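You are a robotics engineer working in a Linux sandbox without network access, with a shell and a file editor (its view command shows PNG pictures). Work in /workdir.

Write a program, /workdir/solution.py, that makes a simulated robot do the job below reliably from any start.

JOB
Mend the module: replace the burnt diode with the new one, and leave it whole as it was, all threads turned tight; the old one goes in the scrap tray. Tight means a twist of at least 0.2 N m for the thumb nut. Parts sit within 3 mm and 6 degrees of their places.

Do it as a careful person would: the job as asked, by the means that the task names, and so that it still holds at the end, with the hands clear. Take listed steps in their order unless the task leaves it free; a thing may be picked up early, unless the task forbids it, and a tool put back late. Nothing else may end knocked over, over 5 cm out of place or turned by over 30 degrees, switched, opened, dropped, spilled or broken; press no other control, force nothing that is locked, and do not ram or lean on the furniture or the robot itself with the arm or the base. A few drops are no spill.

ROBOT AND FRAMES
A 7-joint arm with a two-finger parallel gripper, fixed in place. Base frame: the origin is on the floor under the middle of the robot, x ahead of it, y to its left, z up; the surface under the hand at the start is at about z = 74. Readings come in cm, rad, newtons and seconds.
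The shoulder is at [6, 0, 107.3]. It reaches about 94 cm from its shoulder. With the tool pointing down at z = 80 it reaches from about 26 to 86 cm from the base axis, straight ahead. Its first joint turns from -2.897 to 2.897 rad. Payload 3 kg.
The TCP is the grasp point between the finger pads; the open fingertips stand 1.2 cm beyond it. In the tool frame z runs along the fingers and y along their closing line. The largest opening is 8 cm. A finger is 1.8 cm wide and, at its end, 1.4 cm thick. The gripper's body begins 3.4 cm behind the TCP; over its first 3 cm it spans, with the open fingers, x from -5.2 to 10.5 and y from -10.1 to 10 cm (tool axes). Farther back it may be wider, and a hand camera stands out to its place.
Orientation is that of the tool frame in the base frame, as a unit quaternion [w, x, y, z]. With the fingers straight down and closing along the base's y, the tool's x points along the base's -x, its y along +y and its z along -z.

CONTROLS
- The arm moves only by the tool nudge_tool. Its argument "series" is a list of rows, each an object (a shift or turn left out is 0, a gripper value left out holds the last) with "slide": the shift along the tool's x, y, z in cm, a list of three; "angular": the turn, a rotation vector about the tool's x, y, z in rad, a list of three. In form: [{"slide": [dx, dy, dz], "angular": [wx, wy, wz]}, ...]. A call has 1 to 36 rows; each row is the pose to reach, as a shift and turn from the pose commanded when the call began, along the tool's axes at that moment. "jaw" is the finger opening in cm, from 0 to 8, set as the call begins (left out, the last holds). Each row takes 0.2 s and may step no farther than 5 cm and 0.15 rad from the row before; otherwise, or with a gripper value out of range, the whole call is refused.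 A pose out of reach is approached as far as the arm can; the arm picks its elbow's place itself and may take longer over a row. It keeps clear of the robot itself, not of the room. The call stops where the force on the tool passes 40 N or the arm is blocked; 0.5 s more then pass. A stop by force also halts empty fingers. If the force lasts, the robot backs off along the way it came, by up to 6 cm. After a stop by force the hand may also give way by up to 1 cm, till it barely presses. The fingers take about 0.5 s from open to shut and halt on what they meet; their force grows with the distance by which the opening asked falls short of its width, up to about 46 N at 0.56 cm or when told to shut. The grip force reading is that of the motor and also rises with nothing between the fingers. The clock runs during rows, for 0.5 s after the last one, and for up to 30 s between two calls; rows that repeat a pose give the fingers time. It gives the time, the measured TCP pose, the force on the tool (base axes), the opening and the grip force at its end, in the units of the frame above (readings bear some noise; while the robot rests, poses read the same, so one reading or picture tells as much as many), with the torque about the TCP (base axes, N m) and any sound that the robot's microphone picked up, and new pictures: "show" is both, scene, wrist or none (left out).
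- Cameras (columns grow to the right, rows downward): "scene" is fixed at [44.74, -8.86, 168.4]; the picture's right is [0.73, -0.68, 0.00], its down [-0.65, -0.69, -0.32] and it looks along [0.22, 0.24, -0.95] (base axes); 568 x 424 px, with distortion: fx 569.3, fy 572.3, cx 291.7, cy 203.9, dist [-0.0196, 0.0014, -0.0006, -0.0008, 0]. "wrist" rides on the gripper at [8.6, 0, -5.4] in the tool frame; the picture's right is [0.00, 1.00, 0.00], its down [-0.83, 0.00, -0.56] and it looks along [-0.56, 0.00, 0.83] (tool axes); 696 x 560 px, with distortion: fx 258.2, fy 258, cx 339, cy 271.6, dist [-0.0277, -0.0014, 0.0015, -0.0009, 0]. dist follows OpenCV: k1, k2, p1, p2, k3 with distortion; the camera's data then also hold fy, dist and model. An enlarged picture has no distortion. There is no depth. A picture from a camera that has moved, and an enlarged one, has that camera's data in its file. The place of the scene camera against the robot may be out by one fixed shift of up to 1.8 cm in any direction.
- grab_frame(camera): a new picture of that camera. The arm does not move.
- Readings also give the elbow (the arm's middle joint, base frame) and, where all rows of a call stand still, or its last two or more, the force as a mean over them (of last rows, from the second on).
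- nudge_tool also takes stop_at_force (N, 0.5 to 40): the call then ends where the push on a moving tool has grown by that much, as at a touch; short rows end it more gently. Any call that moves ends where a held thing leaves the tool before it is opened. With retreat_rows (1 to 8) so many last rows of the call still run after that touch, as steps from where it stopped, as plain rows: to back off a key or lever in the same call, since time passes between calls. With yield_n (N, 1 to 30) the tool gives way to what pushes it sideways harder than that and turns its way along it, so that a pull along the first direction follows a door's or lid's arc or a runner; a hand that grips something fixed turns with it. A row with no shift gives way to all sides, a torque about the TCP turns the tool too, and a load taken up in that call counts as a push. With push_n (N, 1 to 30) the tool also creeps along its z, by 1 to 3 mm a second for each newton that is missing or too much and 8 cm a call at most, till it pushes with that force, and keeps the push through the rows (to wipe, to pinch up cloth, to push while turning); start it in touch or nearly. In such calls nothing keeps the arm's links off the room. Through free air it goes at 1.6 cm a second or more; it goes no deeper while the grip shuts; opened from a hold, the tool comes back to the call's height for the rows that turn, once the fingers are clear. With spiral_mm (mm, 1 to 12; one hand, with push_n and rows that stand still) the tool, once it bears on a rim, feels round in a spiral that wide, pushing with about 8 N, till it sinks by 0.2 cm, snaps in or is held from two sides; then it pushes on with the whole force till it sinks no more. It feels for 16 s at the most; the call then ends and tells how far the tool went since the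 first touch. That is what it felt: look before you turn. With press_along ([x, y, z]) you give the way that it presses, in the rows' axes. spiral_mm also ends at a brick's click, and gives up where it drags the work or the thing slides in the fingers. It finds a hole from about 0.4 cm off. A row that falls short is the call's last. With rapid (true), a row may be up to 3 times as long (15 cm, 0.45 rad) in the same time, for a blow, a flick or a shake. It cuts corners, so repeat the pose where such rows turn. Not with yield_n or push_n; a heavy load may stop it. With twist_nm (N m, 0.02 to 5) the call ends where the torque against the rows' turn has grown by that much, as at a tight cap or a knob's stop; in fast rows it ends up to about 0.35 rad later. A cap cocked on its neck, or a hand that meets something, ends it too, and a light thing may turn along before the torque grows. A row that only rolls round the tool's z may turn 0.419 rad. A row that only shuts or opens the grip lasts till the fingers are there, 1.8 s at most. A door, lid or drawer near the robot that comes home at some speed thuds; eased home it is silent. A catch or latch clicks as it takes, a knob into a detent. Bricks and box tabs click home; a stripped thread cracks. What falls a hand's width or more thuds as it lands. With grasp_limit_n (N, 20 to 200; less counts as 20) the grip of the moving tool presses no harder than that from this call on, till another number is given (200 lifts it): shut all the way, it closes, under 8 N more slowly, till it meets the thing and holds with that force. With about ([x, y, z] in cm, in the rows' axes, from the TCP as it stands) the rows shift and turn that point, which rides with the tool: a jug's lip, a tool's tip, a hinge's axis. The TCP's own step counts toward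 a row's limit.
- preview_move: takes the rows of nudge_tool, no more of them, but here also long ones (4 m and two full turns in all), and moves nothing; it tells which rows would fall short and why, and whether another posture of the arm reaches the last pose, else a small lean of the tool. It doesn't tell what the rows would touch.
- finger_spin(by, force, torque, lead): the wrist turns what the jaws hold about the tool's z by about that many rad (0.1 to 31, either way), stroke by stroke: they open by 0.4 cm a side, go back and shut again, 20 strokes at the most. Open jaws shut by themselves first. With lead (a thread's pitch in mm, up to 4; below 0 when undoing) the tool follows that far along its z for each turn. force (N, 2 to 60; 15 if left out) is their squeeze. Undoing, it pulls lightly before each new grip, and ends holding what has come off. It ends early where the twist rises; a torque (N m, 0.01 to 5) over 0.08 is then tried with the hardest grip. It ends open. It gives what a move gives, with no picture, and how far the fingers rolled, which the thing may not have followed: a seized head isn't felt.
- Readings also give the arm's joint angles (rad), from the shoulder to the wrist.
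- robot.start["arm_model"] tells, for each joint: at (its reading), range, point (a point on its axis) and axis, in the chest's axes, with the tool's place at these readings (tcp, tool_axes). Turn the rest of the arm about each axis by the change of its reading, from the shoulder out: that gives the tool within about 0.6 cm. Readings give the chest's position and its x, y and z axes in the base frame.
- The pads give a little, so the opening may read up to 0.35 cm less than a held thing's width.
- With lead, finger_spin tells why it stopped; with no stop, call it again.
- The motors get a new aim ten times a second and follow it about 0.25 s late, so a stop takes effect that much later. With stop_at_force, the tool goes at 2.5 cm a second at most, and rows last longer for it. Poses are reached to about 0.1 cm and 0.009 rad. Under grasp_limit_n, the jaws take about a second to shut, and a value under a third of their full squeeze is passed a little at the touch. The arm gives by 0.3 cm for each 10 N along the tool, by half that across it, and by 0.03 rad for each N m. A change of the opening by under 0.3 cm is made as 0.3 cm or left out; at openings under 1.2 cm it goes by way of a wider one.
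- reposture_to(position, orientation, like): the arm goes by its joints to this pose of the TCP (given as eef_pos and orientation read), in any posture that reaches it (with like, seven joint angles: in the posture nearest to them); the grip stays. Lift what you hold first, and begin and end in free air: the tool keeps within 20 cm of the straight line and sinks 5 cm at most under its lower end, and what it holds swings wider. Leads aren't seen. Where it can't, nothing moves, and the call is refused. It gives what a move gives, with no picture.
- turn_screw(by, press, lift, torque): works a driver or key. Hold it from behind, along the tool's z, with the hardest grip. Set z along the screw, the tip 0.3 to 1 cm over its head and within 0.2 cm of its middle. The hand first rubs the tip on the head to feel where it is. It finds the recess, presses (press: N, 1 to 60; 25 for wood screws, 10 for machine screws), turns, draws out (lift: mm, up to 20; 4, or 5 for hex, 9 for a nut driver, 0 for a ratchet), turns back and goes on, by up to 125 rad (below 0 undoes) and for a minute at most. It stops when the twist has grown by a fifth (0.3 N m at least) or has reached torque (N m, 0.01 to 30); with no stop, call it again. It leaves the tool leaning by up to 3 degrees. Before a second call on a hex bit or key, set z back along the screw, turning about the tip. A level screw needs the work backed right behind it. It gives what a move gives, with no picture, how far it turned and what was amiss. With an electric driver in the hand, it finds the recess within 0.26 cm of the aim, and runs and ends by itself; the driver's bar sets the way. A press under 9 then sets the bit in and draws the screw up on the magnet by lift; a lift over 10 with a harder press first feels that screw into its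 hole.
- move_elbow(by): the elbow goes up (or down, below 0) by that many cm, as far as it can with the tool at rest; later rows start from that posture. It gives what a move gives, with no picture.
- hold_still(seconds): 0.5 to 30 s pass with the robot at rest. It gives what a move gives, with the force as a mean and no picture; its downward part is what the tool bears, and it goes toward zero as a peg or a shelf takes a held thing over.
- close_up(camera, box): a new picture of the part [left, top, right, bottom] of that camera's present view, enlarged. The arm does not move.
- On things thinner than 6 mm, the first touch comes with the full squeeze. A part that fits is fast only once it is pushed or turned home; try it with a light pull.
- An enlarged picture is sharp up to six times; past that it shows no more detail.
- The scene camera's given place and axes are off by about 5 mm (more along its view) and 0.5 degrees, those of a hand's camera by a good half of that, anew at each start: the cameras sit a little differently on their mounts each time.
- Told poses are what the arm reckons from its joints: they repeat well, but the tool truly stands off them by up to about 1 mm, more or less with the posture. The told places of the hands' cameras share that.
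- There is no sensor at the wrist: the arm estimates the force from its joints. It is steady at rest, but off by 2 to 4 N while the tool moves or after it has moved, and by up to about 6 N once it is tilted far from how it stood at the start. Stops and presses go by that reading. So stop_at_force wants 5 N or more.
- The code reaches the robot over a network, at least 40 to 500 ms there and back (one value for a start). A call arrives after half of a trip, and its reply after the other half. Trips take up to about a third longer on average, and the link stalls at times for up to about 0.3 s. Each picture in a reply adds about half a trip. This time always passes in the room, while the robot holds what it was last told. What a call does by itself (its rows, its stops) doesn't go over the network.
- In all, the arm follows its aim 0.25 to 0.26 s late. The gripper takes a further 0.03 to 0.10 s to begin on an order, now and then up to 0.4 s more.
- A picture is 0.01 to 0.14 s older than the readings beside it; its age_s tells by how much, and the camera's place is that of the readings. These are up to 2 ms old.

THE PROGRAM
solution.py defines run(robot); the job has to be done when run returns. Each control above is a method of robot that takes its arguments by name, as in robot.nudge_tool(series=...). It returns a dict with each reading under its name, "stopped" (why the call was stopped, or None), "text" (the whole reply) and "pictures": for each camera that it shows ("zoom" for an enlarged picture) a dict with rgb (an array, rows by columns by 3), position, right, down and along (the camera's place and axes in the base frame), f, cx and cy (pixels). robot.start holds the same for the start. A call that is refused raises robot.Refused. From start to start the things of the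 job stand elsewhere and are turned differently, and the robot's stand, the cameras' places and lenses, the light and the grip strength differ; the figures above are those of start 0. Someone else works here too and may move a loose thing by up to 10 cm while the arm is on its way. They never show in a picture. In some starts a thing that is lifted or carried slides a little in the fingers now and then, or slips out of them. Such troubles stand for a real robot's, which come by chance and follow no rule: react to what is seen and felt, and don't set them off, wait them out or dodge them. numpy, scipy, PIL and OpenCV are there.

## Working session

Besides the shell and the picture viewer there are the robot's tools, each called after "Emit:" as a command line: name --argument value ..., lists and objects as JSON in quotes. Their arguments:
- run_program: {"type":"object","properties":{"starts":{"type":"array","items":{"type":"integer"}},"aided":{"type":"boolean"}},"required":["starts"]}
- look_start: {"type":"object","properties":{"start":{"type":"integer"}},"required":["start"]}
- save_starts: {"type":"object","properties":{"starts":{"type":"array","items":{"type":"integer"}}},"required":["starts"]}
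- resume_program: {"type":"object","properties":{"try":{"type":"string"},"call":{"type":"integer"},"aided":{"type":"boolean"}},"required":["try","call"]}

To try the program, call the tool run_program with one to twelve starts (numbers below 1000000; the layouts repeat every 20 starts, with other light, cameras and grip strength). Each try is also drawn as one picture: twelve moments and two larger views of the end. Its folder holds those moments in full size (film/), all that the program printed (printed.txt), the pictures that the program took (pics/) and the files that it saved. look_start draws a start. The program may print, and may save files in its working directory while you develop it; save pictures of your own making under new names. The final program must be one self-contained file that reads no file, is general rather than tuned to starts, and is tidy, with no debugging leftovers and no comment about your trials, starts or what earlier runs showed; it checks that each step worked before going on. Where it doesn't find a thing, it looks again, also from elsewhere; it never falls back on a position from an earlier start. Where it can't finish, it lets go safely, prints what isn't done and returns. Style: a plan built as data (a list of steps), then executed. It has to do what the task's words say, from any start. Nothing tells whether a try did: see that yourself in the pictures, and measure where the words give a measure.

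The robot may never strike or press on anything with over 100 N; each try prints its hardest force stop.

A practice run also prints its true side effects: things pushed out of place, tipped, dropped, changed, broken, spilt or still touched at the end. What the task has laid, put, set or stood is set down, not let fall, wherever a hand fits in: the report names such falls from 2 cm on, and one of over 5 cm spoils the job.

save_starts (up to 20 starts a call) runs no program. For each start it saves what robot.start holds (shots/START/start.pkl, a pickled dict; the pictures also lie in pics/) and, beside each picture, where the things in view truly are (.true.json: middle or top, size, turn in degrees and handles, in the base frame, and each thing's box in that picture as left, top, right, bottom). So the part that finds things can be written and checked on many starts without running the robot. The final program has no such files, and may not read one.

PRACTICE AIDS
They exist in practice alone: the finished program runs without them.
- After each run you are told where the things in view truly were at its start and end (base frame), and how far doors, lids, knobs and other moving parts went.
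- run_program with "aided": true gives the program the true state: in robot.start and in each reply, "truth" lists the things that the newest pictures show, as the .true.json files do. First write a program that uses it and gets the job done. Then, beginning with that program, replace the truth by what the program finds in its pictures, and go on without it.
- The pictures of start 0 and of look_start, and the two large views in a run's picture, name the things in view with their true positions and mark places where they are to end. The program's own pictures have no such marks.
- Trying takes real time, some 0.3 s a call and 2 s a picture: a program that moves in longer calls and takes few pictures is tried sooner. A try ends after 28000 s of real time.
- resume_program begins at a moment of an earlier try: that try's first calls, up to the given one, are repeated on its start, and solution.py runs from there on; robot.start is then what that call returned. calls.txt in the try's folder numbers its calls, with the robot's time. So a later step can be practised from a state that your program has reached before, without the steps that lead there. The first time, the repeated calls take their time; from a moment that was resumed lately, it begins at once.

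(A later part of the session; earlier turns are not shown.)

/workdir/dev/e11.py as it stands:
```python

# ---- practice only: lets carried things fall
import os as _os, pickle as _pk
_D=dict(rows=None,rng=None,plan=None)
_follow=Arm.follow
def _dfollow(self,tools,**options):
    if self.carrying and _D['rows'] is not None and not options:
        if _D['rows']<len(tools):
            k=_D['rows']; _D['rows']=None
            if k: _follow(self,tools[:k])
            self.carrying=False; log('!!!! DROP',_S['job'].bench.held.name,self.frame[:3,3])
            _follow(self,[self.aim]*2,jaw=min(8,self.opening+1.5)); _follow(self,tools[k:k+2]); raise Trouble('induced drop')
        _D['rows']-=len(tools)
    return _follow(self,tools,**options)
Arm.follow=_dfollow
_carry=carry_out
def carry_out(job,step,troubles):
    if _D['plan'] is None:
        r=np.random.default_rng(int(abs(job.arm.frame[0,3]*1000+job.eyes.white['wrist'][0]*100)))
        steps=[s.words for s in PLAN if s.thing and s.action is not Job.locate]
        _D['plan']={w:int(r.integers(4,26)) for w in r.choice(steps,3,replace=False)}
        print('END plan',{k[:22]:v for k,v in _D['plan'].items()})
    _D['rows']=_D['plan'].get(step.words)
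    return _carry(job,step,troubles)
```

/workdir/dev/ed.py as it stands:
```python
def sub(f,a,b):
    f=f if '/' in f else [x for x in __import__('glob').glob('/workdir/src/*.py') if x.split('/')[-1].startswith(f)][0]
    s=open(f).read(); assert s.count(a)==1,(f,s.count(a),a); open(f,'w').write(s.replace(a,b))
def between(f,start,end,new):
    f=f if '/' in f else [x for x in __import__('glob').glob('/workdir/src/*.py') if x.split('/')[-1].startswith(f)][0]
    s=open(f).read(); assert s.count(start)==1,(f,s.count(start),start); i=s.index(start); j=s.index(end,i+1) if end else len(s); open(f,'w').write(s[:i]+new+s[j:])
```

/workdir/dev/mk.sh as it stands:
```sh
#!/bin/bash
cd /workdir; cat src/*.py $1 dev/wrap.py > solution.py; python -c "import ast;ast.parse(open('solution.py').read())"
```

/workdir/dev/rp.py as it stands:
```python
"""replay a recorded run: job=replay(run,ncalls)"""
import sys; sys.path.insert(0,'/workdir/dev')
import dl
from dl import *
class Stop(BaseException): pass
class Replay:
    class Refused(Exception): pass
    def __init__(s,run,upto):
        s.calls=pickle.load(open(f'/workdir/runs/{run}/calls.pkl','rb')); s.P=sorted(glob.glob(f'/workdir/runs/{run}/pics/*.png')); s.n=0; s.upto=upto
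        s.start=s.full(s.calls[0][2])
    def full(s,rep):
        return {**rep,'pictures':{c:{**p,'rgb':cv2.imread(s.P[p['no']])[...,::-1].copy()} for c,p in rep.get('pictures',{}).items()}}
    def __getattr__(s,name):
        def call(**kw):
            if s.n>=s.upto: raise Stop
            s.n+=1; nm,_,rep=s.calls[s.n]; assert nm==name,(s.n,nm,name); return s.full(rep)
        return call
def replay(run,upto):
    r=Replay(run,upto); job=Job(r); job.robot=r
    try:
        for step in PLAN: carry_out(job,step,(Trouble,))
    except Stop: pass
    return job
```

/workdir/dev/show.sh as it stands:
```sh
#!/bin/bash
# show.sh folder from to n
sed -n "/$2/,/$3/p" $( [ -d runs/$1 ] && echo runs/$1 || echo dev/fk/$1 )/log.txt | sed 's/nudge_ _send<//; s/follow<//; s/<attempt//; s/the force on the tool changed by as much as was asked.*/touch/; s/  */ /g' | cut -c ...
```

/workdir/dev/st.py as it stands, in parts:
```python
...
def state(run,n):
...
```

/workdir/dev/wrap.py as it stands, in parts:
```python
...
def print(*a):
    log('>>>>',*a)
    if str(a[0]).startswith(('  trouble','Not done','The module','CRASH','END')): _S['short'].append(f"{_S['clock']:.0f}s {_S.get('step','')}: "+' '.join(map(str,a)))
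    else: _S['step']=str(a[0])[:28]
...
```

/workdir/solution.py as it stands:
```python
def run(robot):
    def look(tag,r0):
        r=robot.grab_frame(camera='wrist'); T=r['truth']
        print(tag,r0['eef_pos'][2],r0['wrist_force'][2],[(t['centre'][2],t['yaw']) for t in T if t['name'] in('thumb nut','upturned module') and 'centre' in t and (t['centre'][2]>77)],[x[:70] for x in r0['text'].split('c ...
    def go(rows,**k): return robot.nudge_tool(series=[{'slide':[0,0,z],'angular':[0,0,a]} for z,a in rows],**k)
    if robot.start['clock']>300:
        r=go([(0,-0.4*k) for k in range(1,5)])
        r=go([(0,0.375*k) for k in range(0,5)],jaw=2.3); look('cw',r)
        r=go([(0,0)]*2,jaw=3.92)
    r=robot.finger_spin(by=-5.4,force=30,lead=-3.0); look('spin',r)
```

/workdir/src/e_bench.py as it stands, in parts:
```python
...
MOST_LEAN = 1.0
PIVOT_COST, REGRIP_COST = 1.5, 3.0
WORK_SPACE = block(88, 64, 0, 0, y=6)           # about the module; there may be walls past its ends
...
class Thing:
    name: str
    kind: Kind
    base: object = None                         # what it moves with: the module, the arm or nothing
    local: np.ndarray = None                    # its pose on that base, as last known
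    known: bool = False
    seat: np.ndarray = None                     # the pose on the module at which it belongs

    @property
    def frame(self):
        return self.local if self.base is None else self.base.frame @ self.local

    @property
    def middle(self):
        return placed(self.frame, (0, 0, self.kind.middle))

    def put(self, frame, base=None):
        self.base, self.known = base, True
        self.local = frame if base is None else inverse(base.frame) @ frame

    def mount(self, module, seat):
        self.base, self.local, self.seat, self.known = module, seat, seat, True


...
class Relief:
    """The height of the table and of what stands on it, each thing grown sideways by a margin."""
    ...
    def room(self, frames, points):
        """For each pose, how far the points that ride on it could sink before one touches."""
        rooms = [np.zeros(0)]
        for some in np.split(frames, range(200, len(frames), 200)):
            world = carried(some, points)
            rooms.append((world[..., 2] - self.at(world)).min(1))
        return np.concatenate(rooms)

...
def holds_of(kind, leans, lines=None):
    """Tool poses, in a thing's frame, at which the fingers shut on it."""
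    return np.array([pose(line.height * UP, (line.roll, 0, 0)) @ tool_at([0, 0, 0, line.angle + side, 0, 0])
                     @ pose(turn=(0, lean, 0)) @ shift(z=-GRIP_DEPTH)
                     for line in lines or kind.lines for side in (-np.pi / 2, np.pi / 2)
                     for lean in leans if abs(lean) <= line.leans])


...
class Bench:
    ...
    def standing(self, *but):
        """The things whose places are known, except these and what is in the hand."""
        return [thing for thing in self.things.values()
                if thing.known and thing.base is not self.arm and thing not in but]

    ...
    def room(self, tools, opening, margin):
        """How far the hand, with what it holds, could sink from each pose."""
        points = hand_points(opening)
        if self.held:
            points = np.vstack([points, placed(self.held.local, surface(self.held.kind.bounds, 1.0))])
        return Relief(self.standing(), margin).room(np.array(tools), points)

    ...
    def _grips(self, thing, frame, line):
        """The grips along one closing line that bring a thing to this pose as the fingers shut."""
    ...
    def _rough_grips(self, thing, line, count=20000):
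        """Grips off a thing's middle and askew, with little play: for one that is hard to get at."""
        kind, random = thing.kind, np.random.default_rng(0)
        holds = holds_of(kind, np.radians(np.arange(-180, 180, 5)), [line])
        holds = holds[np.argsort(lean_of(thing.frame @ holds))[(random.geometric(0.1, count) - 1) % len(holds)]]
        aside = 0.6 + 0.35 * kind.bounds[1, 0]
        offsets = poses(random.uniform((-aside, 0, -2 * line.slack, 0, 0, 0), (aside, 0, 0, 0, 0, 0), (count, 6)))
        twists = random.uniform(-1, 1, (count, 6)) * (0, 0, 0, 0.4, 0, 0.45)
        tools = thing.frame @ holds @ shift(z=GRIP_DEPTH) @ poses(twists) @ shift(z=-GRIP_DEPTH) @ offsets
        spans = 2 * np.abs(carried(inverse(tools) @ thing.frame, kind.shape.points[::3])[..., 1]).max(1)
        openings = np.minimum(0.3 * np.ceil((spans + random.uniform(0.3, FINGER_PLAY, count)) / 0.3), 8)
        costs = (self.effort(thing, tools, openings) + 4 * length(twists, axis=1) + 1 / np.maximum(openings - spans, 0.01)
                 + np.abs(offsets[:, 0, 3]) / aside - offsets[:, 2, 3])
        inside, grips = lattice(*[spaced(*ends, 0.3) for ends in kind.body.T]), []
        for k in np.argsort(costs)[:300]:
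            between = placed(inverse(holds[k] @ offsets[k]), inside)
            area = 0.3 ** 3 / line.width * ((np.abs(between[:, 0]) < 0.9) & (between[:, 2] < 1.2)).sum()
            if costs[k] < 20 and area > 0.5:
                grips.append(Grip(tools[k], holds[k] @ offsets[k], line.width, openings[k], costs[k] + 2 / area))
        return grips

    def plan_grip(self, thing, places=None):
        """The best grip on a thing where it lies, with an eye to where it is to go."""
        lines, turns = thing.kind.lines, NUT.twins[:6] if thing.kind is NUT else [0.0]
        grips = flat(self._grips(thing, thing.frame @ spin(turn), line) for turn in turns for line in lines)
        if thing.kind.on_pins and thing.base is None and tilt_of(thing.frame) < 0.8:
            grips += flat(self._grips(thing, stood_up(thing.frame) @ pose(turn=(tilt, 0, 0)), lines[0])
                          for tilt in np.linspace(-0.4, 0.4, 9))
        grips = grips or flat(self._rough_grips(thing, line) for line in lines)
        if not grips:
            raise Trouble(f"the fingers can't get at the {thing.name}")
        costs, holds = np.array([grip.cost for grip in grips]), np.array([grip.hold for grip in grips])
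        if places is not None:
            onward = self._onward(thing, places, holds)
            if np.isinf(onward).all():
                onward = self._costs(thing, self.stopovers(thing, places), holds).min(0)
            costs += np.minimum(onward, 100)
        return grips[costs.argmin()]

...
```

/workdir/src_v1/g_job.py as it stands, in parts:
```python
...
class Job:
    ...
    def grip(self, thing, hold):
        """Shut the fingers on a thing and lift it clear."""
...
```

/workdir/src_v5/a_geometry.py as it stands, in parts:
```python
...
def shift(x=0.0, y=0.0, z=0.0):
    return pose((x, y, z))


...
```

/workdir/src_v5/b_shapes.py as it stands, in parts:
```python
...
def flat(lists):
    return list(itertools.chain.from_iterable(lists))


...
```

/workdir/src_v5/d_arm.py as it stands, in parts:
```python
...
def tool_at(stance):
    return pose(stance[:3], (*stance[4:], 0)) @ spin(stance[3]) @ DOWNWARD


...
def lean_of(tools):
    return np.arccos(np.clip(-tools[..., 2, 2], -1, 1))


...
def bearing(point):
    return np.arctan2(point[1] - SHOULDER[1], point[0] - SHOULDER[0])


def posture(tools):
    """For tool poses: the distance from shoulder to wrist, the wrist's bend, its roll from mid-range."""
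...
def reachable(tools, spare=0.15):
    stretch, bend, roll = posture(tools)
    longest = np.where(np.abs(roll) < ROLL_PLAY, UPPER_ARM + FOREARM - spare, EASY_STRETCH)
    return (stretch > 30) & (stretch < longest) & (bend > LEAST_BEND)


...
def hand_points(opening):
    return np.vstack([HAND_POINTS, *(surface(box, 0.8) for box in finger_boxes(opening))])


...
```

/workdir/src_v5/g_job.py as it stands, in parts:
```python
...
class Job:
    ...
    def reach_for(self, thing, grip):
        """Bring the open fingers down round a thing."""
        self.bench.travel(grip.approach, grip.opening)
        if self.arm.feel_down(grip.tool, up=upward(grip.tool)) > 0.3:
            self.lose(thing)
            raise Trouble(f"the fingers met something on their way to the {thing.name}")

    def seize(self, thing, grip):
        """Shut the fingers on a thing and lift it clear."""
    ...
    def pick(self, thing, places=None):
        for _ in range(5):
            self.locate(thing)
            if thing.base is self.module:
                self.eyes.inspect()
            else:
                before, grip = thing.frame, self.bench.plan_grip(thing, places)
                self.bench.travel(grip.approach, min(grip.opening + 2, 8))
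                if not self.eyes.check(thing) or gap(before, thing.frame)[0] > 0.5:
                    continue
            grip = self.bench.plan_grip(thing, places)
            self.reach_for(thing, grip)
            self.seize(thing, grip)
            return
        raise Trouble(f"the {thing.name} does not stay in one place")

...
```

```bash
cd /workdir/dev; export OMP_NUM_THREADS=1 OPENBLAS_NUM_THREADS=1; PYTHONPATH=$PYTHONPATH:. python - <<'E'
from ed import *
sub('e_','''    seat: np.ndarray = None                     # the pose on the module at which it belongs
''','''    seat: np.ndarray = None                     # the pose on the module at which it belongs
    misses: tuple = ()                          # widths of the grips that have failed since it was last lifted
''')
sub('e_','''        holds = holds_of(kind, np.radians(np.arange(-180, 180, 5)), [line])
        holds = holds[np.argsort''','''        holds = holds_of(kind, np.radians(np.arange(-180, 180, 5)), [line._replace(leans=np.pi)])
        holds = holds[np.argsort''')
sub('e_',"openings[k], costs[k] + 2 / area))","openings[k],\n                                  costs[k] + 2 / area + 1 / line.slack))")
sub('e_','''        grips = grips or flat(self._rough_grips(thing, line) for line in lines)
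''','''        if thing.misses or not grips:
            grips += flat(self._rough_grips(thing, line) for line in lines)
''')
sub('e_','''        costs, holds = np.array([grip.cost for grip in grips]), np.array([grip.hold for grip in grips])
''','''        costs = np.array([grip.cost + MISS_COST * thing.misses.count(grip.width) for grip in grips])
        holds = np.array([grip.hold for grip in grips])
''')
sub('e_','PIVOT_COST, REGRIP_COST = 1.5, 3.0','PIVOT_COST, REGRIP_COST, MISS_COST = 1.5, 3.0, 2.5')
E
cat > z1.py <<'E'
from st import *
job=state('028_start127',212); b=job.bench; t=b['new diode']
print(t.known,t.frame[:3,3], (inverse(b.module.frame)@t.frame))
for line in t.kind.lines:
    g=b._grips(t,t.frame,line); r=b._rough_grips(t,line)
    print(line,len(g),len(r),[round(x.cost,1) for x in r[:5]])
    for x in r[:3]: print('   ',x.opening,(inverse(t.frame)@x.tool)[:3,3],lean_of(x.tool),x.tool[2,1])
E
time python z1.py 2>&1 | tail -22
```

```text
True [77.98 51.59 74.6 ] [[  0.12  -0.    -0.99 -27.63]
 [ -0.99   0.    -0.12  25.42]
 [ -0.     1.     0.     0.6 ]
 [  0.     0.     0.     1.  ]]
Line(width=1.2, height=2.0, angle=1.5707963267948966, roll=0.0, leans=3.141592653589793, slack=0.6) 0 0 []
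Line(width=1.8, height=1.6, angle=0.0, roll=0.0, leans=3.141592653589793, slack=0.6) 0 0 []
Line(width=2.7, height=1.35, angle=1.5707963267948966, roll=1.5707963267948966, leans=0.1, slack=0.15) 0 0 []
Line(width=2.7, height=1.35, angle=1.5707963267948966, roll=-1.5707963267948966, leans=0.1, slack=0.15) 0 0 []
real	0m28.149s
user	0m26.575s
sys	0m1.398s
```

```bash
cd /workdir/dev; export OMP_NUM_THREADS=1 OPENBLAS_NUM_THREADS=1; cat > z1.py <<'E'
from st import *
job=state('028_start127',212); b=job.bench; t=b['new diode']
m=t.middle; br=bearing(m); out=np.array([np.cos(br),np.sin(br),0]); side=np.cross(UP,out)
for h in (0.9,1.3,1.7):
  for head in (0,np.pi/2,np.pi,-np.pi/2):
    s=''
    for lean in np.arange(0.4,1.21,0.1):
        T=tool_at([*m[:2],TABLE+h,br+head,*(-lean*side[:2])]); T=shift(*-0.5*T[:3,2]*(1,1,0))@T
        s+=' %.1f:%s/%4.1f'%(lean,'R' if reachable(T[None])[0] and reachable(shift(z=4)@T[None])[0] else '-',Relief(b.standing(t),0.25).room(T[None],hand_points(4.0))[0])
    print(h,'%.1f'%head,s)
print(posture(T))
E
time python z1.py 2>&1 | tail -22; grep -A3 "put new diode check" ../runs/028_start127/log.txt | head -12 | cut -c1-170
```

```text
0.9 0.0  0.4:-/-0.6 0.5:-/-0.9 0.6:-/-2.1 0.7:-/-3.2 0.8:-/-4.4 0.9:-/-4.2 1.0:-/-5.4 1.1:-/-6.6 1.2:-/-7.0
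0.9 1.6  0.4:-/-1.5 0.5:-/-1.8 0.6:-/-2.0 0.7:-/-2.9 0.8:-/-3.9 0.9:-/-4.8 1.0:-/-5.7 1.1:-/-6.5 1.2:-/-7.2
0.9 3.1  0.4:-/-0.6 0.5:-/-0.6 0.6:-/-0.6 0.7:-/-0.6 0.8:-/-0.6 0.9:-/-0.6 1.0:-/-1.0 1.1:-/-1.7 1.2:-/-2.4
0.9 -1.6  0.4:-/-1.5 0.5:-/-1.8 0.6:-/-2.0 0.7:-/-2.9 0.8:-/-3.9 0.9:-/-4.8 1.0:-/-5.7 1.1:-/-6.5 1.2:-/-7.2
1.3 0.0  0.4:-/-0.2 0.5:-/-0.5 0.6:-/-1.7 0.7:-/-2.8 0.8:-/-4.0 0.9:-/-3.8 1.0:-/-5.0 1.1:-/-6.2 1.2:-/-6.6
1.3 1.6  0.4:-/-1.1 0.5:-/-1.4 0.6:-/-1.6 0.7:-/-2.5 0.8:-/-3.5 0.9:-/-4.4 1.0:-/-5.3 1.1:-/-6.1 1.2:-/-6.8
1.3 3.1  0.4:-/-0.2 0.5:-/-0.2 0.6:-/-0.2 0.7:-/-0.2 0.8:-/-0.2 0.9:-/-0.2 1.0:-/-0.6 1.1:-/-1.3 1.2:-/-2.0
1.3 -1.6  0.4:-/-1.1 0.5:-/-1.4 0.6:-/-1.6 0.7:-/-2.5 0.8:-/-3.5 0.9:-/-4.4 1.0:-/-5.3 1.1:-/-6.1 1.2:-/-6.8
1.7 0.0  0.4:-/ 0.2 0.5:-/-0.1 0.6:-/-1.3 0.7:-/-2.4 0.8:R/-3.6 0.9:-/-3.4 1.0:-/-4.6 1.1:-/-5.8 1.2:-/-6.2
1.7 1.6  0.4:-/-0.7 0.5:-/-1.0 0.6:-/-1.2 0.7:-/-2.1 0.8:R/-3.1 0.9:-/-4.0 1.0:-/-4.9 1.1:-/-5.7 1.2:-/-6.4
1.7 3.1  0.4:-/ 0.2 0.5:-/ 0.2 0.6:-/ 0.2 0.7:-/ 0.2 0.8:R/ 0.2 0.9:-/ 0.2 1.0:-/-0.2 1.1:-/-0.9 1.2:-/-1.6
1.7 -1.6  0.4:-/-0.7 0.5:-/-1.0 0.6:-/-1.2 0.7:-/-2.1 0.8:R/-3.1 0.9:-/-4.0 1.0:-/-4.9 1.1:-/-5.7 1.2:-/-6.4
(np.float64(73.63363214425085), np.float64(-0.08332593644825133), np.float64(2.355796326794893))
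[ 696.4 #191]   put new diode check<pick<bring  [  78.05   51.54   74.     -0.     -0.   -159.73] err [-0.15 -0.06  0.05] yaw -0.7 tilt 0
[ 699.2 #192]      nudge_ _send<follow<_dfollow 8 {'jaw': np.float64(2.5)} [77.49 51.38 80.62] F [1.0, 3.9, -0.4] w 2.48 0.1 q7 -2.117
[ 700.1 #193]      nudge_ _send<follow<_dfollow 2 {} [77.51 51.36 80.63] F [1.0, 4.0, -0.4] w 2.48 0.0 q7 -2.117
[ 703.3 #194]      nudge_ _send<follow<_dfollow 13 {'stop_at_force': 6.0} [77.54 51.32 76.56] F [1.1, 2.0, 0.4] w 2.48 0.0 q7 -2.161
real	0m1.028s
user	0m0.962s
sys	0m0.059s
```

```bash
cd /workdir/dev; export OMP_NUM_THREADS=1 OPENBLAS_NUM_THREADS=1; PYTHONPATH=$PYTHONPATH:. python - <<'E'
from ed import *
sub('e_',"[line._replace(leans=np.pi)])","[line])")
sub('g_','''            self.reach_for(thing, grip)
            self.seize(thing, grip)
            return
''','''            thing.misses += (grip.width,)
            self.reach_for(thing, grip)
            self.seize(thing, grip)
            thing.misses = ()
            return
''')
E
cd ..; dev/mk.sh dev/e11.py
```

```text
(no output)
```

Emit:
run_program --starts '[126,129,131,132,133,134,135,136,137,138]' --aided true

```text
start 126: the program ran to its end; ended at 1057 s after 385 calls; force stops 0; side effects: none; picture: runs/039_start126/film.png
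truly, at the start (base frame, cm): upturned module middle [43.0, 57.3, 77.1], turned -47.0 degrees; diode box lid middle [43.0, 57.3, 77.8], turned -47.0 degrees; diode middle [24.2, 80.4, 75.3], turned 157.0 degrees; thumb nut middle [39.5, 61.0, 80.1], turned -47.0 degrees; thumb nut middle [46.4, 53.7, 80.1], turned -47.0 degrees; scrap tray top [64.3, 40.0, 74.4], turned -45.0 degrees
truly, at the end (base frame, cm): upturned module middle [43.0, 57.2, 77.1], turned -47.0 degrees; diode box lid middle [43.0, 57.3, 77.8], turned -47.0 degrees; thumb nut middle [39.6, 60.8, 80.1], turned 129.0 degrees; thumb nut middle [46.4, 53.6, 80.1], turned -24.0 degrees; burnt diode middle [62.7, 39.8, 75.0], turned -89.0 degrees; scrap tray top [64.4, 40.1, 74.4], turned -45.0 degrees; scrap tray middle [64.4, 40.1, 75.4], turned -45.0 degrees; diode holder middle [30.4, 76.8, 74.8], turned -45.0 degrees
0s survey the table: END plan {'screw the second thumb': 6, 'put the burnt diode in': 5, 'take off the first thu': 20}
32s survey the table:   trouble: the box does not look as a closed box should
189s take off the first thumb nut:   trouble: induced drop
497s put the burnt diode in the s:   trouble: induced drop
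766s screw the second thumb nut o:   trouble: induced drop
1053s screw the first thumb nut on: The module is mended.
1057s screw the first thumb nut on: END cpu 42s

start 129: the program ran to its end; ended at 922 s after 362 calls; force stops 0; side effects: none; picture: runs/039_start129/film.png
truly, at the start (base frame, cm): upturned module middle [41.7, 47.3, 77.1], turned -41.0 degrees; diode box lid middle [41.7, 47.3, 77.8], turned -41.0 degrees; diode middle [26.1, 61.3, 75.3], turned -100.0 degrees; thumb nut middle [37.9, 50.6, 80.1], turned -41.0 degrees; thumb nut middle [45.5, 44.0, 80.1], turned -41.0 degrees; scrap tray top [64.3, 33.0, 74.4], turned -45.0 degrees; diode holder middle [30.4, 69.7, 74.8], turned -45.0 degrees
truly, at the end (base frame, cm): upturned module middle [41.6, 46.6, 77.1], turned -41.0 degrees; diode box lid middle [41.7, 46.7, 77.8], turned -41.0 degrees; thumb nut middle [37.8, 49.9, 80.1], turned 167.0 degrees; thumb nut middle [45.4, 43.4, 80.1], turned 145.0 degrees; burnt diode middle [65.8, 32.9, 75.0], turned -88.0 degrees; scrap tray top [64.4, 33.0, 74.4], turned -45.0 degrees; scrap tray middle [64.4, 33.0, 75.4], turned -45.0 degrees; diode holder middle [30.4, 69.7, 74.8], turned -45.0 degrees
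0s survey the table: END plan {'screw the second thumb': 14, 'take off the heat sink': 9, 'put the lid back': 15}
316s take off the heat sink:   trouble: induced drop
556s put the lid back:   trouble: induced drop
646s screw the second thumb nut o:   trouble: induced drop
918s screw the first thumb nut on: The module is mended.
922s screw the first thumb nut on: END cpu 44s

start 131: the program ran to its end; ended at 763 s after 303 calls; force stops 0; side effects: none; picture: runs/039_start131/film.png
truly, at the start (base frame, cm): upturned module middle [22.9, 55.3, 77.1], turned -47.0 degrees; diode box lid middle [22.9, 55.3, 77.8], turned -47.0 degrees; diode middle [6.4, 67.4, 75.3], turned 141.0 degrees; thumb nut middle [19.5, 58.9, 80.1], turned -47.0 degrees; thumb nut middle [26.3, 51.6, 80.1], turned -47.0 degrees; scrap tray top [43.1, 40.0, 74.4], turned -45.0 degrees
truly, at the end (base frame, cm): upturned module middle [22.7, 55.1, 77.1], turned -46.0 degrees; diode box lid middle [22.6, 55.1, 77.8], turned -46.0 degrees; thumb nut middle [26.1, 42.4, 75.3], turned -29.0 degrees; thumb nut middle [-7.8, 58.5, 74.7], turned -97.0 degrees; burnt diode middle [42.0, 40.2, 75.0], turned -90.0 degrees; scrap tray top [43.2, 40.0, 74.4], turned -45.0 degrees; diode holder middle [9.2, 76.8, 74.8], turned -45.0 degrees
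0s survey the table: END plan {'put the heat sink back': 12, 'screw the second thumb': 9, 'take off the second th': 24}
259s take off the second thumb nu:   trouble: induced drop
529s put the heat sink back:   trouble: induced drop
683s screw the second thumb nut o:   trouble: induced drop
741s screw the second thumb nut o:   trouble: the arm was held up on its way
748s screw the second thumb nut o:   trouble: the arm was held up
750s screw the second thumb nut o:   trouble: the arm was held up
753s screw the second thumb nut o:   trouble: the arm was held up
756s screw the second thumb nut o:   trouble: the arm was held up
759s screw the second thumb nut o:   trouble: the arm was held up
761s screw the second thumb nut o:   trouble: the arm was held up
761s screw the second thumb nut o: Not done: screw the second thumb nut on tight; screw the first thumb nut on tight
762s screw the second thumb nut o:   trouble: the arm was held up on its way
762s screw the second thumb nut o: END cpu 63s

start 132: the program ran to its end; ended at 598 s after 229 calls; force stops 0; side effects: none; picture: runs/039_start132/film.png
truly, at the start (base frame, cm): upturned module middle [62.0, 24.6, 77.1], turned -91.0 degrees; diode box lid middle [62.0, 24.6, 77.8], turned -91.0 degrees; diode middle [80.3, 40.9, 75.3], turned -144.0 degrees; thumb nut middle [62.1, 29.6, 80.1], turned -91.0 degrees; thumb nut middle [61.9, 19.6, 80.1], turned -91.0 degrees; scrap tray top [68.8, -2.2, 74.4], turned -90.0 degrees; scrap tray middle [68.8, -2.2, 75.4], turned -90.0 degrees
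truly, at the end (base frame, cm): upturned module middle [62.1, 24.6, 77.1], turned -91.0 degrees; heat sink middle [79.3, 12.8, 74.6], turned -92.0 degrees; diode box lid middle [55.3, 1.3, 75.6], turned 179.0 degrees; diode middle [62.2, 27.3, 76.5], turned -91.0 degrees; diode middle [84.8, 34.7, 74.6], turned 133.0 degrees; diode middle [62.1, 21.9, 76.5], turned -91.0 degrees; thumb nut middle [60.6, 46.2, 74.7], turned -118.0 degrees; thumb nut middle [59.9, 13.2, 75.3], turned -15.0 degrees; burnt diode middle [67.3, -0.8, 75.0], turned -134.0 degrees; scrap tray top [68.8, -2.2, 74.4], turned -90.0 degrees; scrap tray middle [68.8, -2.2, 75.4], turned -90.0 degrees; diode holder middle [70.8, 47.8, 74.8], turned -90.0 degrees
solution.py:588: RuntimeWarning: overflow encountered in square
  near = 1 / (1 + (self.gaps / width) ** 2)
0s survey the table: END plan {'take off the first thu': 9, 'plug in the new diode': 12, 'screw the second thumb': 4}
149s take off the first thumb nut:   trouble: induced drop
484s plug in the new diode:   trouble: induced drop
560s plug in the new diode:   trouble: the fingers can't get at the new diode
568s plug in the new diode:   trouble: the fingers can't get at the new diode
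575s plug in the new diode:   trouble: the fingers can't get at the new diode
583s plug in the new diode:   trouble: the fingers can't get at the new diode
590s plug in the new diode:   trouble: the fingers can't get at the new diode
595s plug in the new diode: Not done: plug in the new diode; put the heat sink back; put the lid back; screw the second thumb nut on tight; screw the first thumb nut on tight
598s plug in the new diode: END cpu 48s

start 133: the program ran to its end; ended at 930 s after 368 calls; force stops 0; side effects: none; picture: runs/039_start133/film.png
truly, at the start (base frame, cm): upturned module middle [35.4, 49.4, 77.1], turned -48.0 degrees; diode box lid middle [35.4, 49.4, 77.8], turned -48.0 degrees; diode middle [18.6, 74.7, 75.3], turned -13.0 degrees; thumb nut middle [32.0, 53.2, 80.1], turned -48.0 degrees; thumb nut middle [38.7, 45.7, 80.1], turned -48.0 degrees; scrap tray top [57.3, 33.0, 74.4], turned -45.0 degrees; diode holder middle [23.3, 69.7, 74.8], turned -45.0 degrees
truly, at the end (base frame, cm): upturned module middle [35.2, 49.1, 77.1], turned -48.0 degrees; diode box lid middle [35.2, 49.1, 77.8], turned -47.0 degrees; thumb nut middle [31.8, 52.8, 80.1], turned 119.0 degrees; thumb nut middle [38.6, 45.4, 80.1], turned 102.0 degrees; burnt diode middle [57.7, 33.3, 75.0], turned -43.0 degrees; scrap tray top [57.3, 33.0, 74.4], turned -45.0 degrees; scrap tray middle [57.3, 33.0, 75.4], turned -45.0 degrees; diode holder middle [23.3, 69.7, 74.8], turned -45.0 degrees; leaflet middle [45.4, 75.2, 87.3], turned -44.0 degrees
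0s survey the table: END plan {'put the burnt diode in': 6, 'put the heat sink back': 20, 'put the lid back': 15}
350s put the burnt diode in the s:   trouble: induced drop
505s put the heat sink back:   trouble: induced drop
616s put the lid back:   trouble: it slipped out of the fingers
926s screw the first thumb nut on: The module is mended.
930s screw the first thumb nut on: END cpu 62s

start 134: the program ran to its end; ended at 1115 s after 419 calls; force stops 0; side effects: none; picture: runs/039_start134/film.png
truly, at the start (base frame, cm): upturned module middle [30.8, 65.7, 77.1], turned -44.0 degrees; diode box lid middle [30.8, 65.7, 77.8], turned -44.0 degrees; diode middle [10.5, 75.9, 75.3], turned -71.0 degrees; thumb nut middle [27.2, 69.2, 80.1], turned -44.0 degrees; thumb nut middle [34.4, 62.2, 80.1], turned -44.0 degrees; scrap tray top [53.7, 50.6, 74.4], turned -45.0 degrees
truly, at the end (base frame, cm): upturned module middle [30.7, 65.4, 77.1], turned -44.0 degrees; diode box lid middle [30.7, 65.5, 77.8], turned -44.0 degrees; thumb nut middle [27.0, 68.9, 80.1], turned 86.0 degrees; thumb nut middle [34.3, 62.0, 80.1], turned 114.0 degrees; burnt diode middle [51.9, 50.7, 75.0], turned -91.0 degrees; scrap tray top [53.8, 50.7, 74.4], turned -45.0 degrees; scrap tray middle [53.8, 50.7, 75.4], turned -45.0 degrees; diode holder middle [19.8, 87.4, 74.8], turned -45.0 degrees; leaflet middle [55.0, 80.7, 87.3], turned -53.0 degrees
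0s survey the table: END plan {'screw the first thumb ': 10, 'plug in the new diode': 5, 'take off the heat sink': 10}
318s take off the heat sink:   trouble: induced drop
459s plug in the new diode:   trouble: induced drop
966s screw the first thumb nut on:   trouble: induced drop
1111s screw the first thumb nut on: The module is mended.
1115s screw the first thumb nut on: END cpu 113s

start 135: the program ran to its end; ended at 1124 s after 435 calls; force stops 0; side effects: none; picture: runs/039_start135/film.png
truly, at the start (base frame, cm): upturned module middle [36.7, 56.7, 77.1], turned -50.0 degrees; diode box lid middle [36.7, 56.7, 77.8], turned -50.0 degrees; diode middle [23.6, 81.6, 75.3], turned 30.0 degrees; thumb nut middle [33.5, 60.6, 80.1], turned -50.0 degrees; thumb nut middle [39.9, 52.9, 80.1], turned -50.0 degrees; scrap tray top [53.7, 36.5, 74.4], turned -45.0 degrees; scrap tray middle [53.7, 36.5, 75.4], turned -45.0 degrees
truly, at the end (base frame, cm): upturned module middle [36.8, 56.7, 77.1], turned -50.0 degrees; heat sink middle [34.0, 33.5, 74.6], turned -50.0 degrees; diode box lid middle [22.3, 45.2, 75.6], turned -50.0 degrees; diode middle [35.0, 58.7, 76.5], turned -50.0 degrees; diode middle [23.6, 81.6, 75.3], turned 30.0 degrees; diode middle [38.5, 54.6, 76.5], turned -50.0 degrees; thumb nut middle [24.8, 61.0, 75.3], turned -29.0 degrees; thumb nut middle [33.4, 50.6, 75.3], turned -32.0 degrees; burnt diode middle [50.0, 42.5, 74.6], turned -47.0 degrees; scrap tray top [53.7, 36.5, 74.4], turned -45.0 degrees; scrap tray middle [53.7, 36.5, 75.4], turned -45.0 degrees
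0s survey the table: END plan {'put the lid back': 6, 'take off the first thu': 14, 'put the burnt diode in': 23}
148s take off the first thumb nut:   trouble: induced drop
197s take off the first thumb nut:   trouble: it slipped out of the fingers
455s put the burnt diode in the s:   trouble: induced drop
590s put the burnt diode in the s:   trouble: the burnt diode does not stay in one place
726s put the burnt diode in the s:   trouble: the burnt diode does not stay in one place
860s put the burnt diode in the s:   trouble: the burnt diode does not stay in one place
990s put the burnt diode in the s:   trouble: the burnt diode does not stay in one place
1116s put the burnt diode in the s:   trouble: the burnt diode does not stay in one place
1120s put the burnt diode in the s: Not done: put the burnt diode in the scrap tray; plug in the new diode; put the heat sink back; put the lid back; screw the second thumb nut on tight; screw the first thumb nut on tight
1124s put the burnt diode in the s: END cpu 143s

start 136: the program ran to its end; ended at 2068 s after 803 calls; force stops 0; side effects: none; picture: runs/039_start136/film.png
truly, at the start (base frame, cm): upturned module middle [42.1, 56.3, 77.1], turned -40.0 degrees; diode box lid middle [42.1, 56.3, 77.8], turned -40.0 degrees; diode middle [24.8, 80.7, 75.3], turned 79.0 degrees; thumb nut middle [38.3, 59.5, 80.1], turned -40.0 degrees; thumb nut middle [45.9, 53.1, 80.1], turned -40.0 degrees; scrap tray top [64.3, 40.0, 74.4], turned -45.0 degrees; diode holder middle [30.4, 76.8, 74.8], turned -45.0 degrees
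truly, at the end (base frame, cm): upturned module middle [41.6, 56.3, 77.1], turned -38.0 degrees; diode box lid middle [41.7, 56.3, 77.8], turned -38.0 degrees; thumb nut middle [37.7, 59.4, 80.1], turned -165.0 degrees; thumb nut middle [45.5, 53.2, 80.1], turned 152.0 degrees; burnt diode middle [62.3, 39.7, 75.0], turned -90.0 degrees; scrap tray top [64.4, 40.1, 74.4], turned -45.0 degrees; scrap tray middle [64.4, 40.1, 75.4], turned -45.0 degrees; diode holder middle [30.4, 76.8, 74.8], turned -45.0 degrees
0s survey the table: END plan {'take off the first thu': 20, 'take off the second th': 20, 'screw the second thumb': 11}
150s take off the first thumb nut:   trouble: induced drop
190s take off the first thumb nut:   trouble: it slipped out of the fingers
340s take off the second thumb nu:   trouble: induced drop
722s screw the second thumb nut o:   trouble: induced drop
764s screw the second thumb nut o:   trouble: it slipped out of the fingers
809s screw the second thumb nut o:   trouble: it slipped out of the fingers
1179s screw the first thumb nut on:   trouble: it slipped out of the fingers
1503s screw the first thumb nut on:   trouble: no grip on the first nut suits its place
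1803s screw the first thumb nut on:   trouble: no grip on the first nut suits its place
2064s screw the first thumb nut on: The module is mended.
2068s screw the first thumb nut on: END cpu 219s

start 137: the program ran to its end; ended at 1149 s after 457 calls; force stops 0; side effects: none; picture: runs/039_start137/film.png
truly, at the start (base frame, cm): upturned module middle [36.4, 64.1, 77.1], turned -44.0 degrees; diode box lid middle [36.4, 64.1, 77.8], turned -44.0 degrees; diode middle [13.8, 78.7, 75.3], turned 79.0 degrees; thumb nut middle [32.8, 67.6, 80.1], turned -44.0 degrees; thumb nut middle [39.9, 60.6, 80.1], turned -44.0 degrees; scrap tray top [57.3, 47.1, 74.4], turned -45.0 degrees; diode holder middle [23.3, 83.9, 74.8], turned -45.0 degrees
truly, at the end (base frame, cm): upturned module middle [36.4, 64.3, 77.1], turned -44.0 degrees; diode box lid middle [36.4, 64.3, 77.8], turned -45.0 degrees; thumb nut middle [32.8, 67.7, 80.1], turned 61.0 degrees; thumb nut middle [39.9, 60.8, 80.1], turned 124.0 degrees; burnt diode middle [55.8, 47.1, 75.0], turned -91.0 degrees; scrap tray top [57.3, 47.2, 74.4], turned -45.0 degrees; scrap tray middle [57.3, 47.2, 75.4], turned -45.0 degrees; diode holder middle [23.3, 83.9, 74.8], turned -45.0 degrees
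0s survey the table: END plan {'screw the first thumb ': 12, 'take off the first thu': 11, 'put the lid back': 23}
141s take off the first thumb nut:   trouble: induced drop
597s put the lid back:   trouble: induced drop
847s screw the first thumb nut on:   trouble: induced drop
983s screw the first thumb nut on:   trouble: it slipped out of the fingers
1145s screw the first thumb nut on: The module is mended.
1149s screw the first thumb nut on: END cpu 79s

start 138: the program ran to its end; ended at 1167 s after 474 calls; force stops 0; side effects: none; picture: runs/039_start138/film.png
truly, at the start (base frame, cm): upturned module middle [32.2, 44.3, 77.1], turned -51.0 degrees; diode box lid middle [32.2, 44.3, 77.8], turned -51.0 degrees; diode middle [30.0, 79.6, 75.3], turned -70.0 degrees; thumb nut middle [29.0, 48.2, 80.1], turned -51.0 degrees; thumb nut middle [35.4, 40.4, 80.1], turned -51.0 degrees; scrap tray top [53.7, 29.4, 74.4], turned -45.0 degrees; diode holder middle [19.8, 66.2, 74.8], turned -45.0 degrees
truly, at the end (base frame, cm): upturned module middle [31.8, 44.3, 77.1], turned -51.0 degrees; diode box lid middle [31.9, 44.3, 77.8], turned -50.0 degrees; thumb nut middle [28.7, 48.2, 80.1], turned -131.0 degrees; thumb nut middle [35.0, 40.4, 80.1], turned 117.0 degrees; burnt diode middle [53.8, 29.3, 75.8], turned -90.0 degrees; scrap tray top [53.8, 29.5, 74.4], turned -45.0 degrees; scrap tray middle [53.8, 29.5, 75.4], turned -45.0 degrees; diode holder middle [19.8, 66.2, 74.8], turned -45.0 degrees
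solution.py:588: RuntimeWarning: overflow encountered in square
  near = 1 / (1 + (self.gaps / width) ** 2)
0s survey the table: END plan {'put the heat sink back': 4, 'take off the first thu': 19, 'put the lid back': 5}
264s take off the first thumb nut:   trouble: induced drop
610s put the heat sink back:   trouble: induced drop
696s put the lid back:   trouble: induced drop
1163s screw the first thumb nut on: The module is mended.
1167s screw the first thumb nut on: END cpu 109s
```

```bash
cd /workdir; dev/show.sh 039_start131 "683.*DROP\|68[0-3].*DROP" "XXXX" 200 230 | grep -v "fit _identify" | head -40
```

```text
[ 680.1 #265] !!!! DROP second nut [18.74 49.82 79.97]
[ 681.6 #266] _dfollow 2 {'jaw': 4.02} [18.73 49.83 79.97] F [1.1, -0.8, 1.0] w 4.03 0.2 q7 0.489
[ 682.9 #267] _dfollow 2 {} [18.05 50.93 81.39] F [2.8, -0.3, 0.0] w 4.03 0.0 q7 0.436
[ 682.9 #267] >>>> trouble: induced drop
[ 682.9 #267] put second nut lose<recover [ 18.06 50.94 81.27 -56.74 -170.74 -0.38] err [-0.74 1.04 5.22] yaw -56.8 tilt 180
[ 684.4 #268] set_jaw<let_go 2 {'jaw': 5.33} [18.05 50.92 81.37] F [2.7, -0.3, 0.0] w 5.33 0.0 q7 0.436
[ 686.9 #269] _dfollow 8 {} [18.03 50.91 85.42] F [1.6, 0.3, 0.9] w 5.33 0.0 q7 0.431
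[ 689.1 #270] _dfollow 6 {'jaw': 8.0} [18.11 50.98 86.95] F [0.7, -1.4, 0.2] w 7.99 0.1 q7 0.611
[ 693.5 #272] _dfollow 14 {'jaw': 8.0} [18.03 50.96 86.96] F [1.9, 0.7, 1.5] w 7.99 0.1 q7 -0.819
[ 699.7 #274] _dfollow 14 {'jaw': 8.0} [18.79 49.79 84.44] F [1.3, -0.5, 1.9] w 7.99 0.1 q7 0.585
[ 704.0 #276] _dfollow 14 {'jaw': 8.0} [18.74 49.8 84.42] F [0.1, 0.4, 0.2] w 7.99 0.1 q7 -0.808
[ 704.0 #277] fit _fit_seated<_identify<find pic [70, 71] share 0.00 change [-0. 0. 0. 0. 0. 0.] 0.0s
[ 704.0 #277] put second nut note<_identify<find [ 18.71 49.86 76.1 -144.01 107.99 0. ] err [-0.09 -0.04 0.05] yaw 86.3 tilt 180
[ 708.9 #278] _dfollow 6 {'jaw': 8.0} [22.53 55.13 85.98] F [0.0, 0.0, 1.6] w 7.99 0.1 q7 -0.962
[ 708.9 #279] fit inspect<bring<seat pic [72] share 0.75 change [-0.01 -0.02 0. 0. 0. 0.03] 0.1s
[ 708.9 #279] put module inspect<bring<seat [ 22.52 55.08 74. 0. 0. -45.22] err [-0.18 -0.02 0.05] yaw 0.8 tilt 0
[ 716.8 #280] _dfollow 16 {'jaw': 5.92} [18.7 49.81 80.23] F [1.5, 1.5, 2.2] w 5.9 0.0 q7 0.471
[ 716.8 #281] fit fit_simplest<_fit_loose<check pic [73] share 0.89 change [ 0.02 -0.01 0. 0. 0. -2.98] 0.0s
[ 716.8 #281] put second nut check<pick<bring [ 18.73 49.84 76.1 -141.16 111.69 0. ] err [-0.07 -0.06 0.05] yaw 83.3 tilt 180
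[ 723.1 #282] _dfollow 8 {'jaw': 3.92} [18.42 49.49 80.41] F [1.6, 0.3, 2.0] w 3.89 0.0 q7 1.002
[ 724.4 #283] _dfollow 2 {} [18.43 49.49 80.43] F [1.4, 0.1, 2.1] w 3.89 0.2 q7 1.0
[ 727.9 #284] _dfollow 13 {'stop_at_force': 6.0} [18.39 49.54 76.36] F [1.4, 1.0, 2.8] w 3.89 0.2 q7 1.038
[ 729.4 #285] set_jaw<seize 2 {'jaw': 0} [18.39 49.54 76.35] F [1.4, 0.9, 2.7] w 2.56 43.8 q7 1.038
[ 729.4 #285] put second nut seize<pick<bring hand [ 18.72 49.85 76.1 -71.14 -165.34 0.08] err [-0.08 -0.05 -0.05] yaw -66.6 tilt 180
[ 731.5 #286] _dfollow 6 {} [18.39 49.53 78.41] F [0.9, -0.1, 0.6] w 2.56 44.2 q7 1.009
[ 741.0 #287] _dfollow 26 {} [-0.05 58.94 81.78] F [0.4, -0.4, 0.3] w 2.45 43.7 q7 -3.121 MISS [ 3.83 -1.65 1.78]
[ 741.0 #287] >>>> trouble: the arm was held up on its way
[ 742.3 #288] _dfollow 6 {} [-0. 58.92 81.91] F [1.4, 0.2, 0.7] w 2.45 44.0 q7 -3.124 MISS [ 0.05 -0.02 -1.87]
[ 743.6 #289] _dfollow 2 {} [-0. 58.92 81.91] F [1.4, 0.2, 0.7] w 2.45 43.5 q7 -3.124
[ 744.7 #290] _dfollow 1 {'stop_at_force': 6.0} [-0.01 58.95 81.78] F [1.2, -0.2, 1.2] w 2.45 43.9 q7 -3.122
[ 744.7 #290] put second nut lose<lift<recover [ 0.05 59.24 81.35 -64.27 81.75 -26.07] err [ 0.04 -0.11 0.29] yaw -11.4 tilt 102
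[ 746.2 #291] set_jaw<let_go 2 {'jaw': 3.75} [-0.02 58.95 81.79] F [1.3, -0.2, 1.6] w 3.74 0.0 q7 -3.122
[ 747.5 #292] _dfollow 8 {} [-0.01 58.95 81.79] F [1.3, -0.1, 1.7] w 3.74 0.1 q7 -3.122 MISS [-0.41 2.12 -3.36]
[ 747.5 #292] >>>> trouble: the arm was held up
[ 749.0 #293] set_jaw<let_go 2 {'jaw': 5.04} [ 0.04 58.85 81.78] F [1.1, 0.6, 1.1] w 5.08 0.2 q7 -3.117
[ 750.4 #294] _dfollow 8 {} [ 0.04 58.85 81.78] F [1.1, 0.6, 1.1] w 5.08 0.0 q7 -3.117 MISS [-0.4 2.04 -3.37]
[ 750.4 #294] >>>> trouble: the arm was held up
[ 751.9 #295] set_jaw<let_go 2 {'jaw': 6.38} [ 0.04 58.85 81.78] F [1.1, 0.6, 1.1] w 6.37 0.0 q7 -3.117
[ 753.2 #296] _dfollow 8 {} [ 0.04 58.85 81.78] F [1.1, 0.7, 1.3] w 6.37 0.1 q7 -3.117 MISS [-0.44 2.11 -3.37]
[ 753.2 #296] >>>> trouble: the arm was held up
```

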